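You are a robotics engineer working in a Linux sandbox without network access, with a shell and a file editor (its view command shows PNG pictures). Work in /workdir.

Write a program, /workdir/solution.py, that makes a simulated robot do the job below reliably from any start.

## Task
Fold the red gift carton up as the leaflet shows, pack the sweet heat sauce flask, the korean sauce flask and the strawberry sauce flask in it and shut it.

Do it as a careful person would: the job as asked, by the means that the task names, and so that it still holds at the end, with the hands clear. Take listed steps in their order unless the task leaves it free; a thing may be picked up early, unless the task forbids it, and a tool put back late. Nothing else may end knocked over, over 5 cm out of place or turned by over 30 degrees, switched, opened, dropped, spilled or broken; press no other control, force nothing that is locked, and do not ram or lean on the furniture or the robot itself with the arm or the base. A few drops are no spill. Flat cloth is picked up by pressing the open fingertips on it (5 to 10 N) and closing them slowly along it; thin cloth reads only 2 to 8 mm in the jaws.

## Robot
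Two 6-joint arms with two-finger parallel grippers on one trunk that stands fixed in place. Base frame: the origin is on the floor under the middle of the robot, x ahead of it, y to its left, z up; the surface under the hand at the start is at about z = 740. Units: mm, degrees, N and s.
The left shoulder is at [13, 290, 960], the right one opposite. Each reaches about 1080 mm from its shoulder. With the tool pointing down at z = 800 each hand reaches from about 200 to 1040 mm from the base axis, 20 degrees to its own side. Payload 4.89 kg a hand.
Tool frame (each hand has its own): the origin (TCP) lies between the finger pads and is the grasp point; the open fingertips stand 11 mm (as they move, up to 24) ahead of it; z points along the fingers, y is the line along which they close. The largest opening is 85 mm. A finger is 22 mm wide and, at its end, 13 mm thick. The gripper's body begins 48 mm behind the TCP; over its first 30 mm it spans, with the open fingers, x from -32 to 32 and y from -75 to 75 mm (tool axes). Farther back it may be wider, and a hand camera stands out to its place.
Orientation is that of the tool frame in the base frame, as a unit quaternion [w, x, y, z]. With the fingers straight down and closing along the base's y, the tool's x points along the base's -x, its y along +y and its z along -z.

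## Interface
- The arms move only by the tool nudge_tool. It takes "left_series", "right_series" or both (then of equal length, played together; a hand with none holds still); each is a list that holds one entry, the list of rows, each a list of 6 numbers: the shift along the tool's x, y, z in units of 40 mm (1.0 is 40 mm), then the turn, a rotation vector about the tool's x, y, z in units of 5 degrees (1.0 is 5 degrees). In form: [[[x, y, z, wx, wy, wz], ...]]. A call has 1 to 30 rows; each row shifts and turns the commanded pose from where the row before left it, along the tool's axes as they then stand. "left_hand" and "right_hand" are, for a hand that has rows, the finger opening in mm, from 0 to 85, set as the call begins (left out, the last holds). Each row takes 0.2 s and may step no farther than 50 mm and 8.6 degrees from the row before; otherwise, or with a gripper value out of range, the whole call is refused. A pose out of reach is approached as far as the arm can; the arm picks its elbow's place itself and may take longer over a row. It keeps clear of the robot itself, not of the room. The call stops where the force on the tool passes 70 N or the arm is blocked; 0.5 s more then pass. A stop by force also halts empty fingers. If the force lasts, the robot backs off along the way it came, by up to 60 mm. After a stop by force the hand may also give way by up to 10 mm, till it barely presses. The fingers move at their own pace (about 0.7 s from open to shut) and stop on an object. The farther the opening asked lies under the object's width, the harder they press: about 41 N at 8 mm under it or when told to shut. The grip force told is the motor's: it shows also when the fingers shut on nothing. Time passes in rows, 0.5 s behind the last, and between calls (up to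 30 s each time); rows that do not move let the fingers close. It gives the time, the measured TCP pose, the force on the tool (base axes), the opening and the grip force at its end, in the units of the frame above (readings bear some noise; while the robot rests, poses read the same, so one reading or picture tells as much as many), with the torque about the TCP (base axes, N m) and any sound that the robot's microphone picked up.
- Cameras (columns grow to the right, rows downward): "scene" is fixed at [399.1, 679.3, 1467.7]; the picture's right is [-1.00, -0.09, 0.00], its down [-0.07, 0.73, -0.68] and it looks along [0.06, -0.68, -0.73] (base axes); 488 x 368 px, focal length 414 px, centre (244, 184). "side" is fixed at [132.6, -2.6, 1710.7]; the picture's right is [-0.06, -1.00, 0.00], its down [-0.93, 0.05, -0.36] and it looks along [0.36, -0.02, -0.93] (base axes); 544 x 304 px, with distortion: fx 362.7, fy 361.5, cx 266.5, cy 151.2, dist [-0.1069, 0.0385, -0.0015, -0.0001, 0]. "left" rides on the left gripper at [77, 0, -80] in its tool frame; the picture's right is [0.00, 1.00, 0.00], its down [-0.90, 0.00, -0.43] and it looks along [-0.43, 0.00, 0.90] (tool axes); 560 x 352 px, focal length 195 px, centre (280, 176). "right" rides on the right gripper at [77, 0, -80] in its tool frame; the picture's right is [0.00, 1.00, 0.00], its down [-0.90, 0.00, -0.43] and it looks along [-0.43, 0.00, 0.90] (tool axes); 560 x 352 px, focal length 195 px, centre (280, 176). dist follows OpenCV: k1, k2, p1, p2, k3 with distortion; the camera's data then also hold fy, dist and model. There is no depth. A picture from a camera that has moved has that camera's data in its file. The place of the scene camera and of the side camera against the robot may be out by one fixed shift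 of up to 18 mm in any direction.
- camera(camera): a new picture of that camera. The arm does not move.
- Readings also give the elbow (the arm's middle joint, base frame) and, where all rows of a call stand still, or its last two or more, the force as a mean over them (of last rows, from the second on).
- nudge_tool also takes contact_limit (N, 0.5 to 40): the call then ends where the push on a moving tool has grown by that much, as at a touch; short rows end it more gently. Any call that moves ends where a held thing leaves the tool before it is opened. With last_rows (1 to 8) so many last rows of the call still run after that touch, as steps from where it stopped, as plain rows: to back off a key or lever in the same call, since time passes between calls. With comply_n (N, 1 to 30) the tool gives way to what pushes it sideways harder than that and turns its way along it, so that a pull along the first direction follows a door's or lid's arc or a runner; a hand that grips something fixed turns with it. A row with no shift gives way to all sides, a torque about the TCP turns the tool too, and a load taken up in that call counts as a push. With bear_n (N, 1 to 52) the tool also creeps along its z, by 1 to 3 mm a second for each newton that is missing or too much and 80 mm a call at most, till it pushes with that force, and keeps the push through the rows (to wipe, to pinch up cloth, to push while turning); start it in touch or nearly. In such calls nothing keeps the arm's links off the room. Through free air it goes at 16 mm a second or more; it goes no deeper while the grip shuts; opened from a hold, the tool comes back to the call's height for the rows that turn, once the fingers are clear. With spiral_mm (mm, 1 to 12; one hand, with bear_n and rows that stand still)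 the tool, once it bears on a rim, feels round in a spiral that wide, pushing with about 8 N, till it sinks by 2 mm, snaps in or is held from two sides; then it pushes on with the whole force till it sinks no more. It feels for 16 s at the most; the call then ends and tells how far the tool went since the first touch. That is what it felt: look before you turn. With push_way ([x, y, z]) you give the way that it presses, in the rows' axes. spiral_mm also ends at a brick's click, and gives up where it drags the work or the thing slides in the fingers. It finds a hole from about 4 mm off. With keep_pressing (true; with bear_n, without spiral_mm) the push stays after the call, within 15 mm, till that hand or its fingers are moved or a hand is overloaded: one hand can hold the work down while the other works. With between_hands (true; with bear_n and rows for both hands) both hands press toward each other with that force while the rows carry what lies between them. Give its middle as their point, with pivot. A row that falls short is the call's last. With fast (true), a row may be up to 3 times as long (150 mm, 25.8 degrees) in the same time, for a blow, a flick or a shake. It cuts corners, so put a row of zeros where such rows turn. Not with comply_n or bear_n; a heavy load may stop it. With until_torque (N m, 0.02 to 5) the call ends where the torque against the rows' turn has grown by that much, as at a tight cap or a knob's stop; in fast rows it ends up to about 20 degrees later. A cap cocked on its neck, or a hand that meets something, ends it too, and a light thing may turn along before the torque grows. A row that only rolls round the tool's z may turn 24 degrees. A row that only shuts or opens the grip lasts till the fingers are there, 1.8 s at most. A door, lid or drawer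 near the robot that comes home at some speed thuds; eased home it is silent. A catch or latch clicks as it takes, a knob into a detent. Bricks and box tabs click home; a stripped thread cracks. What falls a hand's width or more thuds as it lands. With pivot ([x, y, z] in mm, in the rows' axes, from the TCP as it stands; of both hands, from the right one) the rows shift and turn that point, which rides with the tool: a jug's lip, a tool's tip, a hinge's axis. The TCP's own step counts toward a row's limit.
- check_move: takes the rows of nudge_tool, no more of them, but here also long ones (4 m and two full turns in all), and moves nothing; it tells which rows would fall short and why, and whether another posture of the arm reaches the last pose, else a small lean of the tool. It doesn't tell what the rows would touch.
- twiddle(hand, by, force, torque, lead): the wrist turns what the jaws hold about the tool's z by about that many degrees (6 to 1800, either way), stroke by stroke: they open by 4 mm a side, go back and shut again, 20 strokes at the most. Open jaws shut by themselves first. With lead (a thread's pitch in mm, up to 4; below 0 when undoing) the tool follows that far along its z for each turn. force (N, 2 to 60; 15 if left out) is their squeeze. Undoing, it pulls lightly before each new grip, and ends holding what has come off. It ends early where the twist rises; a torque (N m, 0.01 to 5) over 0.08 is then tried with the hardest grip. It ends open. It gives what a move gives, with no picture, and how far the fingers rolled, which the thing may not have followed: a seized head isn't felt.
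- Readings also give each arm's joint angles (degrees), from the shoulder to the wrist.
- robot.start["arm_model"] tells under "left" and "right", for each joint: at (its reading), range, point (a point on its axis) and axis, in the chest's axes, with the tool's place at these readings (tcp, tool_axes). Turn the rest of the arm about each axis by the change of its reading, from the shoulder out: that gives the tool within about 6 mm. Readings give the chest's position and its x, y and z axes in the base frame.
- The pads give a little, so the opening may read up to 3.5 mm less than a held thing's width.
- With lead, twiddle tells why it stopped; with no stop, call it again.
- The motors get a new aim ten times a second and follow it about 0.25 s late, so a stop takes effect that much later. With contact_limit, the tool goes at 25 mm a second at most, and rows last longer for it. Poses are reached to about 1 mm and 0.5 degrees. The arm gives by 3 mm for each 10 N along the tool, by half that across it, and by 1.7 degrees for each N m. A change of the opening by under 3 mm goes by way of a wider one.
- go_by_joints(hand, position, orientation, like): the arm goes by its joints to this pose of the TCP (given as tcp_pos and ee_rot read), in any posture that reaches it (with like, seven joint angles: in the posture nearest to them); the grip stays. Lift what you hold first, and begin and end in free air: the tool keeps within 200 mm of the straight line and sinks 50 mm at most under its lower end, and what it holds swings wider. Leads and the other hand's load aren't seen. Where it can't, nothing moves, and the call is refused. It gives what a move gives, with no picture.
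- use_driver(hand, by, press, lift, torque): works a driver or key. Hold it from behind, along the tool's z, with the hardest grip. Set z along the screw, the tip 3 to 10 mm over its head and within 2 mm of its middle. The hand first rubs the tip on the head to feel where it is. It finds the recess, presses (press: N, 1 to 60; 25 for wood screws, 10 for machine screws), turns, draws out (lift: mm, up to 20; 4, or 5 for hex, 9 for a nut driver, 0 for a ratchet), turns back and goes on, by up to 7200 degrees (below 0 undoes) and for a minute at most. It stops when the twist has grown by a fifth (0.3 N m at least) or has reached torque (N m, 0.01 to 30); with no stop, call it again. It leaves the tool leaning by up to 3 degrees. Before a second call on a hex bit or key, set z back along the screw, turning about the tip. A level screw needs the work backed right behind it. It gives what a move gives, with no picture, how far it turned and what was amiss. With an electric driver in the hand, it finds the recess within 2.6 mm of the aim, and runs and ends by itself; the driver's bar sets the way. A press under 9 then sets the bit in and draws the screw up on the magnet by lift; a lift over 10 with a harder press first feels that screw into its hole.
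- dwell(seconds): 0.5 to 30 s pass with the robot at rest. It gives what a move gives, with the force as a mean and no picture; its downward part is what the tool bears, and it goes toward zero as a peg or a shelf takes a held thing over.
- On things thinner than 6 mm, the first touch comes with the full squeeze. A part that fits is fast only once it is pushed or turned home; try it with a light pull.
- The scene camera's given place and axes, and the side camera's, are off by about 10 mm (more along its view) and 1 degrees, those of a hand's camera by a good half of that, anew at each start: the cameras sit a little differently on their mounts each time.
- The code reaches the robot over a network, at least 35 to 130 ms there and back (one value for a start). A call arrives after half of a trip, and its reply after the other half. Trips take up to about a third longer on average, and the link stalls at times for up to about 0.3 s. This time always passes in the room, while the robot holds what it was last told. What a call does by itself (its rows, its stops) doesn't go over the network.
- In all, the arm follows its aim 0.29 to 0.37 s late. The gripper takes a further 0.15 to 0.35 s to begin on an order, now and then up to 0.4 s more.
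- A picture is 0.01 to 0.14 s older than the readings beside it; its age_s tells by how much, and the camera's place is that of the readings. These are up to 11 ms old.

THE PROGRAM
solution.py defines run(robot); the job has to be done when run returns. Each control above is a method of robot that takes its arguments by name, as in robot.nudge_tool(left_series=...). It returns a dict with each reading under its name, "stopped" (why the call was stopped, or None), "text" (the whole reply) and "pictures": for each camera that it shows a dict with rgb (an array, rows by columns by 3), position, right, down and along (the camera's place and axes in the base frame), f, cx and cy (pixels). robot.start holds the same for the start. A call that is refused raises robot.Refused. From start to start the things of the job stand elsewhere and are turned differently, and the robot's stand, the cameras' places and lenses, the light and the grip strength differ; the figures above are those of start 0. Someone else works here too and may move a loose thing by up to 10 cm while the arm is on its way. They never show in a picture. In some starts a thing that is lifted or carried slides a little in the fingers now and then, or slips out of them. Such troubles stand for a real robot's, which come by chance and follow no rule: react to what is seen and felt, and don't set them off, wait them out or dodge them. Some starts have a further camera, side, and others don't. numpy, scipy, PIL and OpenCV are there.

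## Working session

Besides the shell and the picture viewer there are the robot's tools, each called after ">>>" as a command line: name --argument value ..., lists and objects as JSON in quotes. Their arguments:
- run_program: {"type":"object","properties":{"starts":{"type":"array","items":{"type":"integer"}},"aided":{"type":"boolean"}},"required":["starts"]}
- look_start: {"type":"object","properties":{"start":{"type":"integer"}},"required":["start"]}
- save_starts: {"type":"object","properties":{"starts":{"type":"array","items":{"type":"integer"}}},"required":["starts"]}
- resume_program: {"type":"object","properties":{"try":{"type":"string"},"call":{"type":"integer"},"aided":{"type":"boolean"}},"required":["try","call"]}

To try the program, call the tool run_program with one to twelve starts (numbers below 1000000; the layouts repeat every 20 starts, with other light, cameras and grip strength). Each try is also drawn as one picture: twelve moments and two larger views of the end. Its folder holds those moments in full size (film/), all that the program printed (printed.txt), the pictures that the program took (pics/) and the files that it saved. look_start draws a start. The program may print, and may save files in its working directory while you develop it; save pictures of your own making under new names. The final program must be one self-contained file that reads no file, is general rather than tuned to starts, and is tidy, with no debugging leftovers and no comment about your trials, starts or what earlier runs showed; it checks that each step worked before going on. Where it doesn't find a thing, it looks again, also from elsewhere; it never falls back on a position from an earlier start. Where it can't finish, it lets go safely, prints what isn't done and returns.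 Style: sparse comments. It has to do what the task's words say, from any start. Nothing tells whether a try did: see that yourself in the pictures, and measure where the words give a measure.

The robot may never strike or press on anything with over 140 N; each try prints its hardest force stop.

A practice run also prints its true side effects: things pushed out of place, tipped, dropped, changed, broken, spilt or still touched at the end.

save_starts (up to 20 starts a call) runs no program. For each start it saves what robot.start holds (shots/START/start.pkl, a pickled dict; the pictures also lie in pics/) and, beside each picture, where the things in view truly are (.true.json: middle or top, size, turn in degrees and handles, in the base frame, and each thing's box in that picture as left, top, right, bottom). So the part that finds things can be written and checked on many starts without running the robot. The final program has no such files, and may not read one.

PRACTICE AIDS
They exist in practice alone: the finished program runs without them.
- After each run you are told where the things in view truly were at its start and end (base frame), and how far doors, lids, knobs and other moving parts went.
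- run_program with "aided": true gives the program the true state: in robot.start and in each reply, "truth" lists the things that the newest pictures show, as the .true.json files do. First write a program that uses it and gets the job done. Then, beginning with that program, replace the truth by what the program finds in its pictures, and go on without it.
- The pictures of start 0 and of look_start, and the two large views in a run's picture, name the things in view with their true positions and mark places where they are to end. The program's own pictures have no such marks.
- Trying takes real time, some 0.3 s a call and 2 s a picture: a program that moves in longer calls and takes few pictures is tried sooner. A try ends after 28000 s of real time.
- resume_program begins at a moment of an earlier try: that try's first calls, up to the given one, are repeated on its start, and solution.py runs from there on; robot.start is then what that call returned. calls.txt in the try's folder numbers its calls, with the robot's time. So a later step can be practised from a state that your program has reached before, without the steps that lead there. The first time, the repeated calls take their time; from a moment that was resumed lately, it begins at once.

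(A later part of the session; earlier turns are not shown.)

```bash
        """Fingertips astride the ear of side s on the back (f = 1) or front (f = -1) wall, which leans outward."""
        up, inward = vec(0, f * sin(lean), cos(lean)), vec(0, -f * cos(lean), sin(lean))
        u, v = (s * EX * cos(a) + inward * sin(a) for a in (deg, max(deg, -15)))
        z = -up * cos(slant) - v * sin(slant)
        x = f * (v * cos(slant) - up * sin(slant))
        h = 43 - 7 * min(slant / 30, 1)
        return vec(80 * s, 51.5 * f, 1.5) + u * r + up * h - inward * off - z * out, np.c_[x, np.cross(z, x), z]

    def ear(self, s, f):
        """Swings an ear in between the loosely shut fingers, and far beyond its place, since it springs back."""
        def at(deg, **more):
            slant = np.interp(deg, (10, 80), (46, 0)) if f > 0 else 0
            r = np.interp(deg, (10, 80, 105, 135), (28, 32, 32, 41))
            p, M = self.fork(s, f, deg, np.interp(deg, (100, 150), (8, 4)), r, slant=slant, **more)
            return p, turn(EX, np.interp(deg, (90, 135), (0, 16)) * (f > 0)) @ M

        name = HAND[s] + (' back ear' if f > 0 else ' front ear')
        for _ in range(3):
            first = self.angle(name)
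            if first > 10:
                self.approach({s: (*at(first, out=45), 34)}, 150)
                self.go(s, [at(first)], step=20)
            elif f > 0:
                first = 0
                self.approach({s: (*at(0, off=18, out=55), 56)}, 150)
                self.go(s, [at(0, off=18)], step=20)
                self.go(s, [at(0, off=2)], 30, step=8)
            else:
                first = -15
                self.approach({s: (*at(-36, out=40), 50)}, 85)
                self.go(s, [at(-36), at(-15)], step=20)
            self.go(s, [at(first)], 6, still=2)
            self.go(s, [at(t) for t in steps(first, 154, 7)])
            self.go(s, [at(t) for t in steps(154, 86, 7)] + [at(86, out=20), at(86, out=42)], 10)
            self.expect({name: 78})
            if self.confirm(name, 60, 110, 45, 10, -35):
                return
        raise Failed('the %s does not stay in' % name)

    def ears(self):
        self.travel({R: self.over(R, 141, 64, 30)})
        for s in (L, R):
            self.hold_side(-s, 10 if s == L else 130)
            self.ear(s, 1)
            self.ear(s, -1)

    def under(self, s, gap, root, bend, lean):
        """Where the outer finger bears on the inner wall, with the outer wall and the fold above it at these angles."""
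        def u(deg):
            return s * EX * cos(deg) + EZ * sin(deg)

        A = tool(-EY, s * EX * tan(lean))
        hinge = s * EX * 83.3 + EZ * 1.5 + 70.8 * u(root) + 7 * u(root + bend / 4)
        p = self.behind(hinge, u(root + bend), u(root + bend - 90), 68, 45, A, 6.5 if gap else 13)
        return p + (u(-lean) * (gap / 2 + 6.5) if gap else 0), A

    def swing(self, s, gap, *stations):
        self.go(s, sweep(partial(self.under, s, gap), 7, *stations), step=18)

    @staticmethod
    def floor(s):
        return vec(s * 30, 0, 20), tool(-EY, s * EX * 0.25), 0

    def outer_wall(self, s):
        out = s * EX
        outer, top, inner = (HAND[s] + part for part in (' outer', ' top', ' inner'))
        for _ in range(3):
            if self.angle(inner) < 15:
                M = tool(out, -out * tan(1))
                self.approach({-s: self.floor(-s), s: (out * 246.5 + EZ * 15, M, 28)}, 100 if s == L else 150, -s)
                self.hold_down(-s, 42)
                self.raise_edge(s, out * 229.5, out, (75, 67, 66), M)
                self.expect({inner: 27})
            root = max(0, self.angle(outer) - 3)
            p, A = self.under(s, 0, root, 22, 35)
            p[2] = max(p[2], 11)
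            self.travel({s: (p + out * 25, A, 0)}, 60)
            if self.confirm(inner, 15, 70, 0):
                self.go(s, [(p, A)], step=15)
                self.swing(s, 0, (root, 22, 35), (root + 14, 48, 35), (44, 58, 22), (86, 60, 26), (44, 30, 22))
                self.shift(s, out * 25 + EZ * 10)
                self.expect({outer: 36, inner: 27})
                self.expect({top: 2}, 1, 0.5)
                if self.confirm(outer, 24, 60, 15, 0):
                    return
        raise Failed('the %s wall does not come up' % outer)

    def outer_walls(self):
        for s in (L, R):
            self.outer_wall(s)

    def roll(self, s):
        """Stands the outer wall up and rolls the inner one over the ears, until it lies in the fingers' fork."""
        def rest():
            return self.angle(side + ' outer') + 4, self.angle(side + ' top') + self.angle(side + ' inner') - 3, 22

        out, side = s * EX, HAND[s]
        p, A = self.under(s, 66, *rest())
        self.approach({s: (p + out * 24, A, 24)}, 150)
        p, A = self.under(s, 66, *rest())
        self.go(s, [(p + out * 24, A)], 66, still=1)
        self.go(s, [(p, A)], step=18)
        self.swing(s, 66, rest(), (55, 56, 22), (86, 68, 26), (90, 92, 20))
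        self.go(s, [(out * 63 + EZ * 60, tool(-EY, out * tan(16)))], 48, step=6)
        self.expect({side + ' outer': 89, side + ' top': 11, side + ' inner': 95, side + ' back ear': 90, side + ' front ear': 90}, 3)

    def seat(self, f):
        """Stands the back or front wall upright by its left ear, so that its ears lie low under the side's fold."""
        self.approach({L: (*self.fork(L, f, 80, 12, 30, out=42), 30)}, 85)
        self.go(L, [self.fork(L, f, 80, 12, 30)], step=20)
        self.go(L, [self.fork(L, f, 88, 12, 30)], 0, still=2)
        self.go(L, [self.fork(L, f, 88, lean, 30) for lean in steps(12, -14, 1.6)], contact_limit=6)
        hinge, back = vec(0, 51.5 * f, 1.5), turn(EX, -7.5 if f > 0 else 5)
        self.go(L, [(hinge + back @ (self.tip(L) - hinge), back @ self.axes(L))], astep=2)
        self.go(L, [(self.tip(L) + EZ * h, self.axes(L)) for h in (3, 45)], 26, wait=3, step=22)
        self.expect({'back': 84} if f > 0 else {'front': 87}, 5)
        self.look()

    def tuck(self, s):
        out, M = s * EX, tool(-EY)
        self.clicks = 0
        self.go(s, [(out * 62 + EZ * 36, M)], step=6)
        for gap in (36, 24, 16):
            self.go(s, [(out * (87 - gap / 2) + EZ * 34, M)], gap, still=1)
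        self.go(s, [(out * 79.5 + EZ * 24 + EY * 22, tool(-EY, -EY * tan(25)))], step=6)

    def bear(self, s, gap, force):
        for _ in range(3):
            self.go(s, [], gap, still=6, bear_n=force, keep_pressing=True, push_way=-EZ)
            if self.felt(s)[2] > 0.7 * force or self.clicks:
                break

    def latch(self, s):
        """Bears on the fold with the palm while the fingers sweep the tab over its slot."""
        side = HAND[s]
        for force in (20, 28, 14, 35):
            for gap, f in ((17, force), (10, 46), (4, force), (13, 48)):
                if not self.clicks:
                    self.bear(s, gap, f)
            if not self.clicks:
                self.go(s, [(self.tip(s) + EZ * 3, self.axes(s))], 17, wait=1, still=1)
        if not self.clicks:
            raise Failed('the %s tab does not click home' % side)
        self.expect({side + ' outer': 90, side + ' top': 93, side + ' inner': 86, side + ' back ear': 89, side + ' front ear': 89}, 0.5, 0)

    def unpress(self, s):
        self.go(s, [(self.tip(s) + EZ * 6, self.axes(s))], 36, wait=3, still=1)
        self.go(s, [(s * EX * 76 + EZ * 100 - EY * 12, self.axes(s))], step=20)
        self.travel({s: self.park(s)}, 150)

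    def park(self, s):
        return vec(s * 235, -20, 170), tool(-EY), self.gap[s]

    def slide(self, goal):
        """Slides the box along the table by the wall that the right hand holds."""
        tip, M = self.tip(R) + EZ * 2, self.axes(R)
        self.go(R, [(tip, M)], still=1)
        self.q[:3] = goal
        self.go(R, [(tip, M)], step=12, astep=2)

    def inner_walls(self):
        self.roll(R)
        self.seat(1)
        self.seat(-1)
        self.travel({L: self.floor(L)}, 85)
        self.hold_down(L)
        self.tuck(R)
        self.latch(R)
        self.bear(R, 0, 35)
        self.roll(L)
        self.tuck(L)
        self.latch(L)
        self.unpress(L)
        self.look()
        self.slide(vec(525, 235, -88))
        self.unpress(R)
        self.look(*({side + ' outer': 55, side + ' top': 30, side + ' inner': 70} for side in HAND.values()), shift=6)
        if min(self.angle(side + ' outer') for side in HAND.values()) < 80:
            raise Failed('a side wall has sprung open')
E
cat > lid.py <<'E'


class Job(Walls):
    """Packs the box and shuts it."""

    def seek(self, name):
        """Looks for a flask from one place after another, over the tray and on the way to the box."""
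        x = max(400, self.table.front + 180)
        for dx, y, roll in ((0, -130, 0), (80, -200, 25), (40, 40, 0), (110, -60, -50), (20, 150, -30), (0, -220, 50)):
            M = self.C.T @ turn(EZ, roll) @ tool(-EX)
            self.travel({R: (self.local(vec(x + dx, y, TABLE + 190)), M, 85)}, 170)
            found = find_flask(self.picture(R), name, vec(x + dx, y), 260)
            if found and found[0][0] < self.table.back - 240:
                yield found

    def pick(self, name, place, yaw):
        def above(height):
            axis = self.C.T @ vec(cos(yaw), sin(yaw), 0)
            return vec(*self.local(place)[:2], height), tool(axis * np.sign(axis[0]))

        for gap in (70, 70, 60, 58):
            self.travel({R: (*above(70), gap)}, 130)
            found = find_flask(self.picture(R), name, place, 110)
            if not found:
                return False
            moved = np.linalg.norm(found[0] - place) > 15
            place, yaw = found
            if not moved:
                low = 16.5 - 5 * (self.table.room(self.table.things, [(0, 0)], place) > 5)
                self.go(R, [above(32)], step=20)
                self.go(R, [above(low)], step=5, contact_limit=6)
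                if self.tip(R)[2] < low + 3 and 44 < self.grip(R, 0) < 54:
                    return True
                self.go(R, [above(70)], gap, wait=3, step=20)
        return False

    def stow(self, level):
        M = tool(EX)
        self.play({R: self.route(R, vec(0, -3, 100), M, 50, 120)}, still=3, step=40)
        self.look()
        if self.opening(R) > 40:
            self.go(R, [(vec(0, -3, 62), M)], step=20)
            self.go(R, [(vec(0, -3, max(32, 9 + 17 * level)), M)], step=5, contact_limit=3)
        held = self.opening(R) > 40
        self.go(R, [(self.tip(R) + EZ * 2, M), (vec(0, -3, 110), M)], 57, wait=3, step=30)
        return held

    def packed(self, name, level):
        for tip in (None, vec(-25, -20, 130)):
            if tip is not None:
                self.go(R, [(tip, tool(EX))], 85)
            found = find_flask(self.picture(R), name, self.O, 40, 20 + 17 * level)
            if found:
                return True
        return False

    def pack(self, level):
        name = FLASKS[level]
        for _ in range(5):
            if not any(self.pick(name, *found) for found in self.seek(name)):
                break
            held = self.stow(level)
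            if self.packed(name, level) or held:
                return
        raise Failed('the %s flask cannot be picked up' % name)

    @staticmethod
    def edgewise(wall, lid, d, flap=None):
        """Fingertips astride the lid, d from its hinge, or astride the tuck flap, d from the flap's hinge."""
        z = -wall_way(lid + (flap or 0))
        p = vec(0, 51.5, 1.5) + 71 * wall_way(wall) - z * d + (0 if flap is None else 99.7 * wall_way(lid))
        y = np.cross(EX, z)
        return p, turn(y, 0 if flap is None else 25) @ np.c_[-EX, y, z]

    def raise_lid(self):
        """Forks the tuck flap's left edge, swings the lid upright and takes it between the fingers."""
        def at(deg, off, depth=25):
            z = vec(sin(50), 0, -cos(50))
            y = unit(np.cross(wall_way(deg), z))
            return self.edgewise(self.angle('back'), deg, 135)[0] - EX * 66.5 + z * depth - y * off, np.c_[np.cross(y, z), y, z]

        self.approach({L: (*at(self.slope(), 10, -30), 70), R: (vec(81, -22, 92), tool(-EY, -EY * 0.3), 0)}, 150)
        self.hold_down(R, 20, 75)
        self.go(L, [at(self.slope(), 10)], step=20)
        self.go(L, [at(t, 33) for t in steps(self.slope(), 86, 7)], step=25)
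        self.go(L, [at(90, 0)], 10, step=11, still=1)
        self.go(L, [self.edgewise(self.angle('back'), 90, d) for d in (118, 97)], step=20)
        self.go(L, [self.edgewise(self.angle('back'), 90, 94)], 0, still=2)
        if not self.on_card(L):
            raise Failed('the lid cannot be gripped')
        self.travel({R: (vec(190, 40, 150), tool(EX, EX), 0)}, 100)
        self.go(L, [self.edgewise(88, t, 94) for t in np.r_[steps(90, 122, 7), steps(122, 90, 7)]])
        self.expect({'back': 87, 'lid': 4, 'flap': -1}, 3)

    def slope(self):
        return self.angle('back') + self.angle('lid')

    def take_lid(self, s):
        p, M = self.edgewise(88, 90, 125)
        self.approach({s: (p + s * EX * 125, M, 76)}, 175)
        self.go(s, [(p, M)], step=30)
        self.go(s, [(p, M), self.edgewise(88, 90, 97)], 10, wait=3, step=15)
        self.go(s, [self.edgewise(88, 90, 94)], 0, still=2)
        if not self.on_card(s):
            raise Failed('the lid cannot be gripped')

    def wing(self, s):
        def at(deg):
            M = tool(s * EX, vec(s, np.interp(deg, (70, 150), (0, -0.85)), 0))
            u, n = s * EX * cos(deg) - EY * sin(deg), s * EX * sin(deg) + EY * cos(deg)
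            return self.behind(vec(72 * s, 55, 128), u, n, 62, 42, M), M

        name = HAND[s] + ' wing'
        for _ in range(3):
            p, M = at(-16)
            self.travel({s: (p + s * EX * 50, M, 0)}, 160)
            self.go(s, [(p, M)] + [at(t) for t in steps(-16, 170, 9)], step=25)
            p, M = at(80)
            self.go(s, [at(t) for t in steps(170, 80, 8)] + [(p + s * EX * 70, M)], step=30)
            self.expect({name: 86})
            if self.confirm(name, 72, 115, 45, 0):
                return
        raise Failed('the %s does not stay folded' % name)

    def wings(self):
        self.raise_lid()
        self.wing(R)
        p, M = self.edgewise(88, 90, 112)
        self.go(L, [(p, M), (p - EX * 250, M)], 40, wait=3)
        self.take_lid(R)
        self.wing(L)

    @staticmethod
    def on_rim(s):
        return vec(s * 88.5, -15, 92), tool(s * EX, s * EX * tan(25)), 0

    def flap(self):
        self.approach({L: self.on_rim(L)}, 100)
        self.hold_down(L, 28, 69)
        self.go(R, [self.edgewise(88, 90, 120), self.edgewise(88, 90, 24, 0)], 16, wait=2, step=16)
        self.grip(R, 0, 2)
        self.go(R, [self.edgewise(88, np.interp(t, (0, 50), (90, 62)), 24, t) for t in steps(0, 116, 7)])
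        self.go(R, [self.edgewise(88, np.interp(t, (62, 116), (98, 62)), 24, t) for t in steps(116, 62, 7)])
        self.go(R, [self.edgewise(88, 98, 95, 62)], 30, wait=2, step=25)
        self.expect({'lid': 6, 'flap': 58})
        if not self.confirm('flap', 40, 100, 25, 0):
            raise Failed('the tuck flap does not stay folded')

    def shut(self):
        """One finger bears on the lid and the other on the tuck flap, which it steers in behind the front wall."""
        gap = 56

        def on_lid(lid, r):
            return vec(-10, 53, 72.5) + (99.7 - r) * wall_way(lid) + 1.5 * wall_way(lid - 90)

        def astride(lid, flap, r):
            a = on_lid(lid, np.sqrt((gap - 2) ** 2 - (r * sin(flap)) ** 2) - r * cos(flap))
            b = on_lid(lid, 0) - 1.5 * wall_way(lid - 90) + r * wall_way(lid + flap) + 1.5 * wall_way(lid + flap - 90)
            y = unit(a - b)
            return (a + b) / 2, np.c_[-EX, y, np.cross(y, EX)]

        p, M = astride(86, 80, 50)
        self.go(R, [(vec(190, -40, 205), tool(-EY))], 0)
        self.travel({R: self.on_rim(R)}, 100)
        self.hold_down(R, 28, 69)
        self.approach({L: (p - M[:, 2] * 45, M, gap)}, 205)
        self.go(L, [(p, M)], step=15)
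        self.go(L, sweep(astride, 5, (86, 80, 50), (97, 76, 50), (110, 100, 48), (122, 122, 45), (140, 121, 43), (152, 118, 42)))
        M = tool(-EX, EY * tan(10))
        self.go(L, [(on_lid(t, 45) - M[:, 1] * gap / 2, M) for t in (153, 156, 160, 164, 168, 172, 175)], step=8, astep=4)
        self.go(L, [], still=8, bear_n=15, push_way=-EZ)
        self.go(L, [(self.tip(L) + EZ * 30, M)], step=3, loaded=True)
        self.travel({s: self.park(s) for s in HAND}, 150)
        self.expect({'back': 88, 'lid': 92, 'flap': 88, 'left wing': 89, 'right wing': 89}, 4)
        if self.look({'lid': 75, 'flap': 80}, {'lid': 55, 'flap': 70}) < 0.75 or self.slope() < 174:
            raise Failed('the lid does not stay shut')

    def let_go(self):
        """Lifts both hands off; a flask is let go only where it is low enough to be set down."""
        self.pressing.clear()
        for s in HAND:
            with suppress(Failed, self.robot.Refused):
                p, M = self.pose(s)
                if p[2] < TABLE + 260:
                    self.play({s: [(p - M[:, 2] * 45, M), (p - M[:, 2] * 45 + EZ * 90, M)]}, {s: max(40, min(85, self.opening(s) + 10))}, wait=4, step=15)


def run(robot):
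    job = Job(robot)
    stages = [('find the carton', job.survey), ('raise the back wall', job.back_wall), ('raise the front wall', job.front_wall),
              ('fold the ears in', job.ears), ('raise the outer walls', job.outer_walls), ('lock the inner walls', job.inner_walls),
              *(('pack the %s flask' % name, partial(job.pack, k)) for k, name in enumerate(FLASKS)),
              ('fold the wings', job.wings), ('fold the tuck flap', job.flap), ('shut the lid', job.shut)]
    for k, (_, stage) in enumerate(stages):
        try:
            stage()
        except (Failed, robot.Refused) as trouble:
            job.let_go()
            print('Stopped: %s. Not done: %s.' % (trouble, ', '.join(what for what, _ in stages[k:])))
            return
    print('The carton is folded, packed and shut.')
E
python3 - <<'E'
s=open('core.py').read()
s=s.replace("from collections import namedtuple\n","from collections import namedtuple\nfrom contextlib import suppress\nfrom functools import partial\n")
s=s.replace('''class Failed(''','''def sweep(pose, size, *stations):
    """The poses from station to station, each station being pose's arguments."""
    pairs = zip(np.array(stations, float), np.array(stations[1:], float))
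    return [pose(*(a + (b - a) * t)) for a, b in pairs for t in steps(0, 1, size / abs(b - a).max())]


class Failed(''')
open('core.py','w').write(s)
s=open('hands.py').read()
s=s.replace("        views = [self.picture(s) for s in HAND]\n","        self.views = views = [self.picture(s) for s in HAND]\n").replace("        self.table = None\n","        self.table = self.views = None\n")
open('hands.py','w').write(s)
E
cat > dev.py <<'E'


import pickle,sys,time as _time
_LOG=open('log.txt','w')
np.set_printoptions(precision=1,suppress=True,linewidth=250)
def log(*a):
    _LOG.write(' '.join(('%.1f'%x if isinstance(x,float) else str(x)) for x in a)+'\n'); _LOG.flush()
_NAMES={'front':'front wall','back':'back wall','lid':'lid','flap':'tuck flap'}
for _h in HAND.values():
    for _a,_b in {'front ear':'front ear','back ear':'back ear','wing':'lid wing','outer':'outer wall','top':'wall top','inner':'inner wall'}.items(): _NAMES[_h+' '+_a]=_h+' '+_b
_SHORT={k:''.join(w[0] for w in k.split()) if ' ' in k else k[:2] for k in _NAMES}
def _who(skip=('play','go','shift','grip','look','confirm','approach','travel','picture','take','_who','keep_hold','press','hold_down','<listcomp>','<genexpr>')):
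    f=sys._getframe(1); o=[]
    while f:
        n=f.f_code.co_name
        if n in skip and not o: last=n
        elif n not in('run','_run'):
            return '%s:%d'%(n,f.f_lineno), last
        else: return n,''
        f=f.f_back
class Count:
    def __init__(s,robot): s.r=robot; s.n=0; s.start=robot.start; s.Refused=robot.Refused
    def __getattr__(s,k):
        def f(**a):
            s.n+=1; return getattr(s.r,k)(**a)
        return f
_Job=Job
class Job(_Job):
    def __init__(s,robot):
        super().__init__(Count(robot)); s.T={}; s.fresh=set(); s.note(robot.start); s.npic=0
    def note(s,r):
        for t in r.get('truth') or []: k=t['name'].replace('red gift carton ',''); s.T[k]=t; s.fresh.add(k)
    def take(s,r):
        super().take(r); s.note(r); t=r.get('text','')
        if r.get('stopped') and 'changed by as much' not in r['stopped']: log('   STOP',r['stopped'][:130])
        for l in t.split('\n'):
            if any(w in l for w in('short','sound','click','heard','thud')): log('   TXT',l[:160])
        return r
    def play(s,ways,*a,**k):
        r=super().play(ways,*a,**k); w=_who()
        for h in ways:
            o=[x for x in HAND if x not in ways and np.linalg.norm(s.felt(x))>3]
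            log('  %s %s'%w,HAND[h][0],s.tip(h),'F',s.felt(h),'g',s.opening(h),*(['other',s.felt(o[0])] if o else []))
        return r
    def picture(s,h):
        v=super().picture(h); p=dict(v.picture); p['rgb']=cv2.imencode('.jpg',p['rgb'],[cv2.IMWRITE_JPEG_QUALITY,97,cv2.IMWRITE_JPEG_SAMPLING_FACTOR,cv2.IMWRITE_JPEG_SAMPLING_FACTOR_444])[1]
        with open('snaps.pkl','ab') as f: pickle.dump(dict(tag=_who()[0],cam=HAND[h],n=s.robot.n,pic=p,truth=s.now.get('truth'),known={k:v.get('now') for k,v in s.T.items()},q=s.q.copy(),doubt=s.doubt.copy(),drift=s.drift.copy(),mounts=s.eyes.mounts.copy(),wood=dict(s.eyes.wood),now={k:v for k,v in s.now.items() if k not in('pictures','truth','text','arm_model')}),f)
        s.npic+=1
        return v
    def look(s,*a,**k):
        s.fresh=set(); q0=s.q.copy(); share=super().look(*a,**k); c=s.T.get('red gift carton'); o=''
        for n,j in s.index.items():
            t=s.T[_NAMES[n]]['now'] if _NAMES[n] in s.fresh else None
            if abs(s.q[j])>3.5 or (t and abs(t)>3.5): o+=' %s=%d'%(_SHORT[n],round(s.q[j]))+('' if t is None or abs(t-s.q[j])<3.5 else '(%d)'%round(t))
        e=''
        if c and 'red gift carton' in s.fresh: e='err %s %.1f%s'%(s.C.T@vec(*(s.q[:2]-c['centre'][:2]),0)*1,s.q[2]-c['yaw'],' tilt%d'%c['tilt'] if c['tilt'] else ''); e=e.replace('  0. ]',']').replace(' 0. ]',']')
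        log('LOOK',_who()[0],'p%d t%d'%(s.npic-2,s.now['time']),'%.2f'%share,s.q[:3],'moved %.0f'%Table.apart(q0[:3],s.q[:3]),e,'|'+o)
        return share
    def survey(s):
        super().survey(); t=s.table; B=t.goal(False,vec(515,250,-86)); A=t.goal(True,B)
        log('SURVEY',s.q[:3],'front',t.front,'back',t.back,'A',A,t.cramp(A,True),'B',B,t.cramp(B,False),s.eyes.mounts.ravel())
    def calibrate(s):
        super().calibrate(); log('CALIB',s.q[:3],s.eyes.mounts.ravel())
        if SHORT:
            s.bring(True); log('CRAMP',s.table.cramp(s.q[:3],True))
            for n in FLASKS:
                for f in s.seek(n): break
            raise Failed('short')
    def drag(s,goal,flat): log('DRAG',s.q[:3],'->',goal); super().drag(goal,flat)
    def let_go(s): log('FAILED',sys.exc_info()[1]); super().let_go()
_find=find_flask
def find_flask(view,name,*a):
    r=_find(view,name,*a); t=_J[0].T.get(name+' sauce flask')
    log('FLASK',name,_who(('find_flask',))[0],r and (r[0][:2],round(r[1])),t and (t['centre'],t['yaw'],t['tilt'])); return r
_J=[]; _init=Job.__init__
def _i(s,r): _J[:]=[s]; _init(s,r)
Job.__init__=_i
SHORT=0
E
cat > b.sh <<'E'
cat core.py eyes.py flask.py table.py hands.py job.py lid.py > final.py
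if [ "$1" = final ]; then cp final.py solution.py; else cat final.py dev.py > solution.py; [ "$1" = short ] && echo SHORT=1 >> solution.py; fi
wc -l solution.py
E
./b.sh
python3 - <<'E'
s=open('vt.py').read()
s=s.replace("exec(open('/workdir/core.py').read()); exec(open('/workdir/eyes.py').read())","exec(open('/workdir/final.py').read())")
s=s.replace(",(20,14,9,6,4,2.5,1.5),True)[0]",",True)[0]").replace("q,sd,pan,hit=E.fit","q,sd,share,score=E.fit").replace(",(14,9,6,4,2.5,1.5,1.5,1.5),True)",",True)").replace("hit.mean(),len(hit)","share,score")
open('vt.py','w').write(s)
s=open('vt2.py').read()
s=s.replace("q,e,pan,hit=E.fit","q,e,share,score=E.fit").replace("hit.mean(),len(hit)","share,score")
open('vt2.py','w').write(s)
s=open('tt.py').read()
s=s.replace("exec(open('/workdir/table.py').read())\n","")
s=s[:s.index("if __name__")]+'''def plan(t,V,q,n):
    t0=time.time(); B=t.goal(False,vec(515,250,-86)); A=t.goal(True,B); P=[q[:3].copy()]
    for k in range(4):
        P.append(t.way(P[-1],A))
        if P[-1] is A: break
    rub=min(t.room(t.things,t.outline,a+(b-a)*np.linspace(0,1,20)[:,None]).min() for a,b in zip(P,P[1:]))
    print(n,t.front,t.back,'now %d'%t.cramp(P[0],True),*[p.round() for p in P],'rub %d A %d (as B %d)'%(rub,t.cramp(A,True),t.cramp(A,False)),'B',B,'%d'%t.cramp(B,False),'%.1fs'%(time.time()-t0))
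    x,y=t.CORNER[:,None,None]+2.5*np.mgrid[:440,:680]; cells=np.stack([x,y,x*0+740],-1)
    a,b=(np.stack([v.lookup(v.rgb[...,k],cells) for k in(2,1,0)],-1) for v in V[-2:])
    im=np.where((y>60)[...,None]&(a.max(2,keepdims=True)>50),a,b).astype(np.uint8).copy()
    cv2.drawContours(im,[c*2 for c in cv2.findContours((t.things>0).astype(np.uint8),cv2.RETR_LIST,cv2.CHAIN_APPROX_NONE)[0]],-1,(255,255,0),1)
    for p,col in [(p,(0,255,255)) for p in P[1:-1]]+[(A,(0,255,0)),(B,(255,0,0))]:
        rim=Shape().rim[:,:2]
        for u in rim[rim[:,1]<(53 if p is B else 999)]@turn(EZ,p[2])[:2,:2].T+p[:2]: cv2.circle(im,tuple(int(v) for v in((u-t.CORNER)/2.5)[::-1]),0,col)
    return im[400:20:-1,640:80:-1].copy()
if __name__=='__main__':
    ims=[]
    for n in range(20):
        E,V,q,T=start(n); ims.append(plan(Table(V,E.shape,q),V,q,n))
    mont(ims,'v/a.png',4,.9,range(20))
'''
open('tt.py','w').write(s)
E
python3 vt2.py 044_start27 | cut -c1-75 | awk 'NR>2' | paste - - | head -50
```

```text
1312 solution.py
 14 travel back_wall   r [-2.1  1.6 -0.5] [0.9 1.2 0.3] 0.95 104 	 15 travel back_wall   l [ 0.8  1.4 -0.2] [0.4 0.7 0.2] 0.92  58 
 19 travel back_wall   l [ 0.9  1.9 -0.1] [0.6 0.5 0.2] 0.96 164 fl+0(1)	 20 travel back_wall   r [-0.2 -0.5 -0.2] [0.4 0.5 0.1] 0.98 209 fl-1(1)
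 21 travel hold_side   r [-0.3 -0.3 -0.2] [0.4 0.5 0.1] 0.97 210 fl+0(1)	 26 slid               l [-0.3  0.5 -0.1] [0.4 0.4 0.1] 0.87 106 ba+0(0)
 36 travel drag        l [-0.3  1.3  0.3] [0.3 0.4 0.1] 0.94  85 	 37 travel drag        r [-0.1 -0.6 -0. ] [1.1 0.4 0.3] 0.93  62 
 38 drag               l [0.4 1.6 0.3] [0.6 0.4 0.2] 0.90  66 	 39 drag               r [-0.  -0.   0.2] [1.1 0.5 0.3] 0.90  66 
 40 travel front_wall  l [ 1.2 -3.1 -0.1] [0.6 2.6 0.2] 0.86  95 ba+1(3)	 41 travel front_wall  r [-1.  -0.2  0.2] [0.4 0.5 0.2] 0.93  95 
 45 travel hold_side   l [0.5 0.4 0.3] [0.4 0.4 0.1] 0.92 157 fr+0(0) ba+2(	 48 free               r [-0.4 -0.3 -0.3] [0.5 0.7 0.2] 0.89  99 fr-1(1) lf
 51 travel first       r [-0.6 -0.3 -0.5] [0.4 0.5 0.1] 0.93 157 fr-2(1) ba	 52 travel hold_side   r [-0.3 -0.5 -0.5] [0.4 0.6 0.1] 0.93 152 fr+0(2) ba
 53 travel ears        l [ 0.8  0.3 -0.7] [0.6 0.9 0.2] 0.68 104 fr-2(1) ba	 56 free               l [-0.1  0.5  0.3] [0.2 0.5 0.1] 0.91 175 fr+0(0) ba
 57 travel ears        l [0.6 0.5 0.4] [0.4 0.7 0.2] 0.83  81 fr-2(2) ba+3(	 60 free               l [0.2 0.8 0.4] [0.3 0.8 0.2] 0.95 155 ba+2(1) lbe+1
 63 travel hold_side   l [-1.1  0.9 -0. ] [0.8 0.4 0.3] 0.95  90 fr+2(2) ba	 64 travel ears        r [ 1.4 -0.3 -0.2] [0.8 1.1 0.2] 0.86 159 fr-1(2) ba
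 67 free               r [ 0.  -0.8  0.3] [0.4 0.5 0.1] 0.93 142 fr+0(0) ba	 68 travel ears        r [ 0.1 -1.1 -0.1] [0.4 0.7 0.2] 0.92 109 fr+0(0) ba
 71 free               r [-0.7  0.4 -0.3] [0.3 0.8 0.1] 0.96 161 ba+2(1) li	 74 travel outer_wall  r [-0.3 -0.6  0.1] [0.5 1.5 0.2] 0.66  36 ba+1(2) rb
 75 travel outer_wall  l [0.6 0.5 0.5] [2.3 1.1 0.6] 0.62  11 	 79 travel outer_wall  l [-0.8  1.7 -0.7] [0.4 1.2 0.2] 0.92 200 fr+2(2) ba
 80 [44. 30. 22.]      l [-0.1  2.1 -0.2] [0.6 1.2 0.3] 0.92 119 fr+1(1) ba	 83 travel outer_wall  l [ 0.1 -0.4 -0.4] [0.4 1.4 0.2] 0.92 106 fr-1(1) ba
 84 travel outer_wall  r [-0.3  0.1 -0.1] [2.2 1.2 0.6] 0.72  13 	 88 travel outer_wall  r [ 0.3 -2.1 -0.8] [0.4 1.2 0.2] 0.91 186 fr+0(1) ba
 89 [44. 30. 22.]      r [-1.   0.3 -0.8] [0.5 1.1 0.2] 0.93 116 fr+1(0) ba	 92 travel roll        r [-1.1 -1.5 -0.6] [0.7 1.2 0.3] 0.92 132 fr+1(1) ba
 95 narrow             r [-5.8 -0.8  0.1] [0.3 0.5 0.2] 0.76  71 fr+5(0) ba	 96 travel seat        l [ 0.6 -0.2 -0.3] [0.6 0.5 0.2] 0.87 117 fr+0(1) ba
100 left               l [-0.3 -0.1  0.6] [0.7 0.6 0.3] 0.91 108 fr+0(1) ba	101 travel seat        l [0.4 0.3 0.8] [0.4 0.7 0.3] 0.93 116 fr-1(1) ba+0(
105 left               l [ 0.1  1.  -0.1] [0.3 0.8 0.3] 0.93 119 fr-1(1) ba	106 travel sides       l [ 0.5  0.6 -0.4] [0.3 1.7 0.3] 0.83  57 fr-1(1) ba
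107 held               l [ 0.2  3.3 -0.3] [0.3 1.9 0.3] 0.91  50 fr-1(1)	108 held               r [ 0.1  1.1 -0.5] [0.3 1.4 0.2] 0.84  80 fr-3(1) ba
117 travel roll        l [ 0.2  0.5 -0.6] [0.4 1.  0.3] 0.88 159 fr+4(2) ba	120 narrow             l [ 0.4  0.3 -0.5] [0.3 0.5 0.3] 0.87  90 fr+0(1) ba
129 clear              l [ 1.1  0.3 -0. ] [0.3 0.5 0.2] 0.91 125 fr-1(1) ba	130 travel sides       l [ 0.7 -1.1  0.2] [0.4 0.6 0.3] 0.96 152 fr+1(2) ba
132 clear              r [-0.2  1.2 -0.7] [0.4 0.6 0.3] 0.94 149 fr-1(1) ba	133 travel sides       r [-0.2 -0.7 -0.1] [0.4 0.9 0.4] 0.95 122 fr+2(3) ba
134 slid               l [-0.2 -1.3 -0. ] [0.4 0.5 0.4] 0.92 117 ba-1(1) li	135 slid               r [0.  0.6 0.5] [0.4 0.7 0.3] 0.91 114 fr+3(2) ba-1(
137 travel pack        r [-0.7 -1.1 -1.3] [3. 3. 1.] 0.00   0 	138 packed             r [-0.3  2.1 -0.6] [2.2 1.1 0.4] 0.91  66 fr+0(2) ba
139 travel pack        r [ 1.  -0.8  0.3] [3. 3. 1.] 0.00   0 	140 packed             r [ 0.2 -0.6 -0.4] [2.1 2.2 0.4] 0.93  76 fr+0(2) ba
141 travel pack        r [-1.9  0.5  0.9] [3.  2.6 1. ] 0.25   1 	142 packed             r [-4.2  0.2 -0.5] [2.4 1.5 0.6] 0.74  48 fr+3(2) ba
145 travel raise_lid   l [ 3.9  1.  -0.6] [2.4 0.8 0.2] 0.86  86 ba+2(2) li	146 travel raise_lid   r [ 0.7  2.8 -0.3] [0.3 0.7 0.3] 0.90 112 fr+0(1) ba
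151 travel raise_lid   r [-1.6  2.4  0.3] [0.7 0.9 0.3] 0.74 109 fr-2(1) ba	153 travel wing        r [-2.4  3.3 -0.3] [0.4 0.8 0.3] 0.92 185 fr-2(1) ba
155 wing free          r [-1.   2.1 -0.2] [0.9 1.  0.6] 0.92 128 fr-2(1) ba	156 let go             l [-0.3 -0.6 -1. ] [0.4 1.  0.3] 0.88 181 ba+5(1) li
157 travel take_lid    r [ 0.3  0.8 -0.4] [0.5 0.9 0.3] 0.95 161 fr-1(1) ba	159 travel wing        l [ 0.2 -0.2 -0.3] [0.4 0.7 0.3] 0.95 215 fr+0(1) ba
161 wing free          l [1.3 0.2 0.2] [0.8 0.8 0.5] 0.95 156 fr-1(1) ba+0(	164 travel flap        l [ 0.8 -0.1  0.3] [0.6 0.5 0.5] 0.96 114 fr+0(1) ba
165 holding            l [-0.8  0.  -0.3] [0.8 0.6 0.7] 0.94  87 fr+0(1) ba	168 flap free          r [-1.2 -0.4  0.1] [0.3 0.4 0.3] 0.95 158 fr-1(1) ba
171 travel shut        r [-2.6 -0.5  1.7] [1.  1.1 0.8] 0.93  69 fr+0(1) ba	172 travel shut        l [ 0.7  0.2 -0.6] [0.4 0.4 0.3] 0.92 195 fr-1(1) ba
189 shut               l [ 0.7 -1.4 -0.1] [2.  1.2 0.3] 0.94 104 fr+0(2) ba	190 shut               r [-0.9 -0.6 -0.1] [0.8 1.5 0.7] 0.87  55 ba+0(1) li
193 travel shut        l [ 0.1 -0.5 -0.2] [0.4 0.6 0.3] 0.97 170 fr-1(3) ba	194 travel shut        r [ 0.6  2.1 -0.2] [0.4 0.6 0.3] 0.97 192 fr+1(2) ba
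195 shut               l [ 0.1 -0.6 -0.1] [0.4 0.6 0.3] 0.97 165 fr-3(3) ba	196 shut               r [ 0.5  2.7 -0.3] [0.4 0.6 0.3] 0.97 172 fr+0(2) ba
```

```bash
cd /workdir && ls && wc -l core.py eyes.py flask.py table.py hands.py job.py lid.py dev.py && cat b.sh
```

```text
b.sh
core.py
dev.py
dry.py
e1.py
e10.py
e11.py
e12.py
e2.py
e3.py
e4.py
e5.py
e6.py
e7.py
e8.py
e9.py
eyes.py
feas.py
final.py
flask.py
hands.py
job.py
job_old.py
kin.py
last.sh
lay.py
lib.py
lib0.py
lid.py
log.txt
logs.sh
m.py
mock.py
mont.py
old
ortho.py
pics
runs
shots
sn.py
solution.py
start0
t1.py
t2.py
t3.py
t4.py
t5.py
t6.py
table.py
tr.py
tt.py
v
vt.py
vt2.py
  154 core.py
  225 eyes.py
   35 flask.py
   72 table.py
  195 hands.py
  352 job.py
  201 lid.py
   78 dev.py
 1312 total
cat core.py eyes.py flask.py table.py hands.py job.py lid.py > final.py
if [ "$1" = final ]; then cp final.py solution.py; else cat final.py dev.py > solution.py; [ "$1" = short ] && echo SHORT=1 >> solution.py; fi
wc -l solution.py
```

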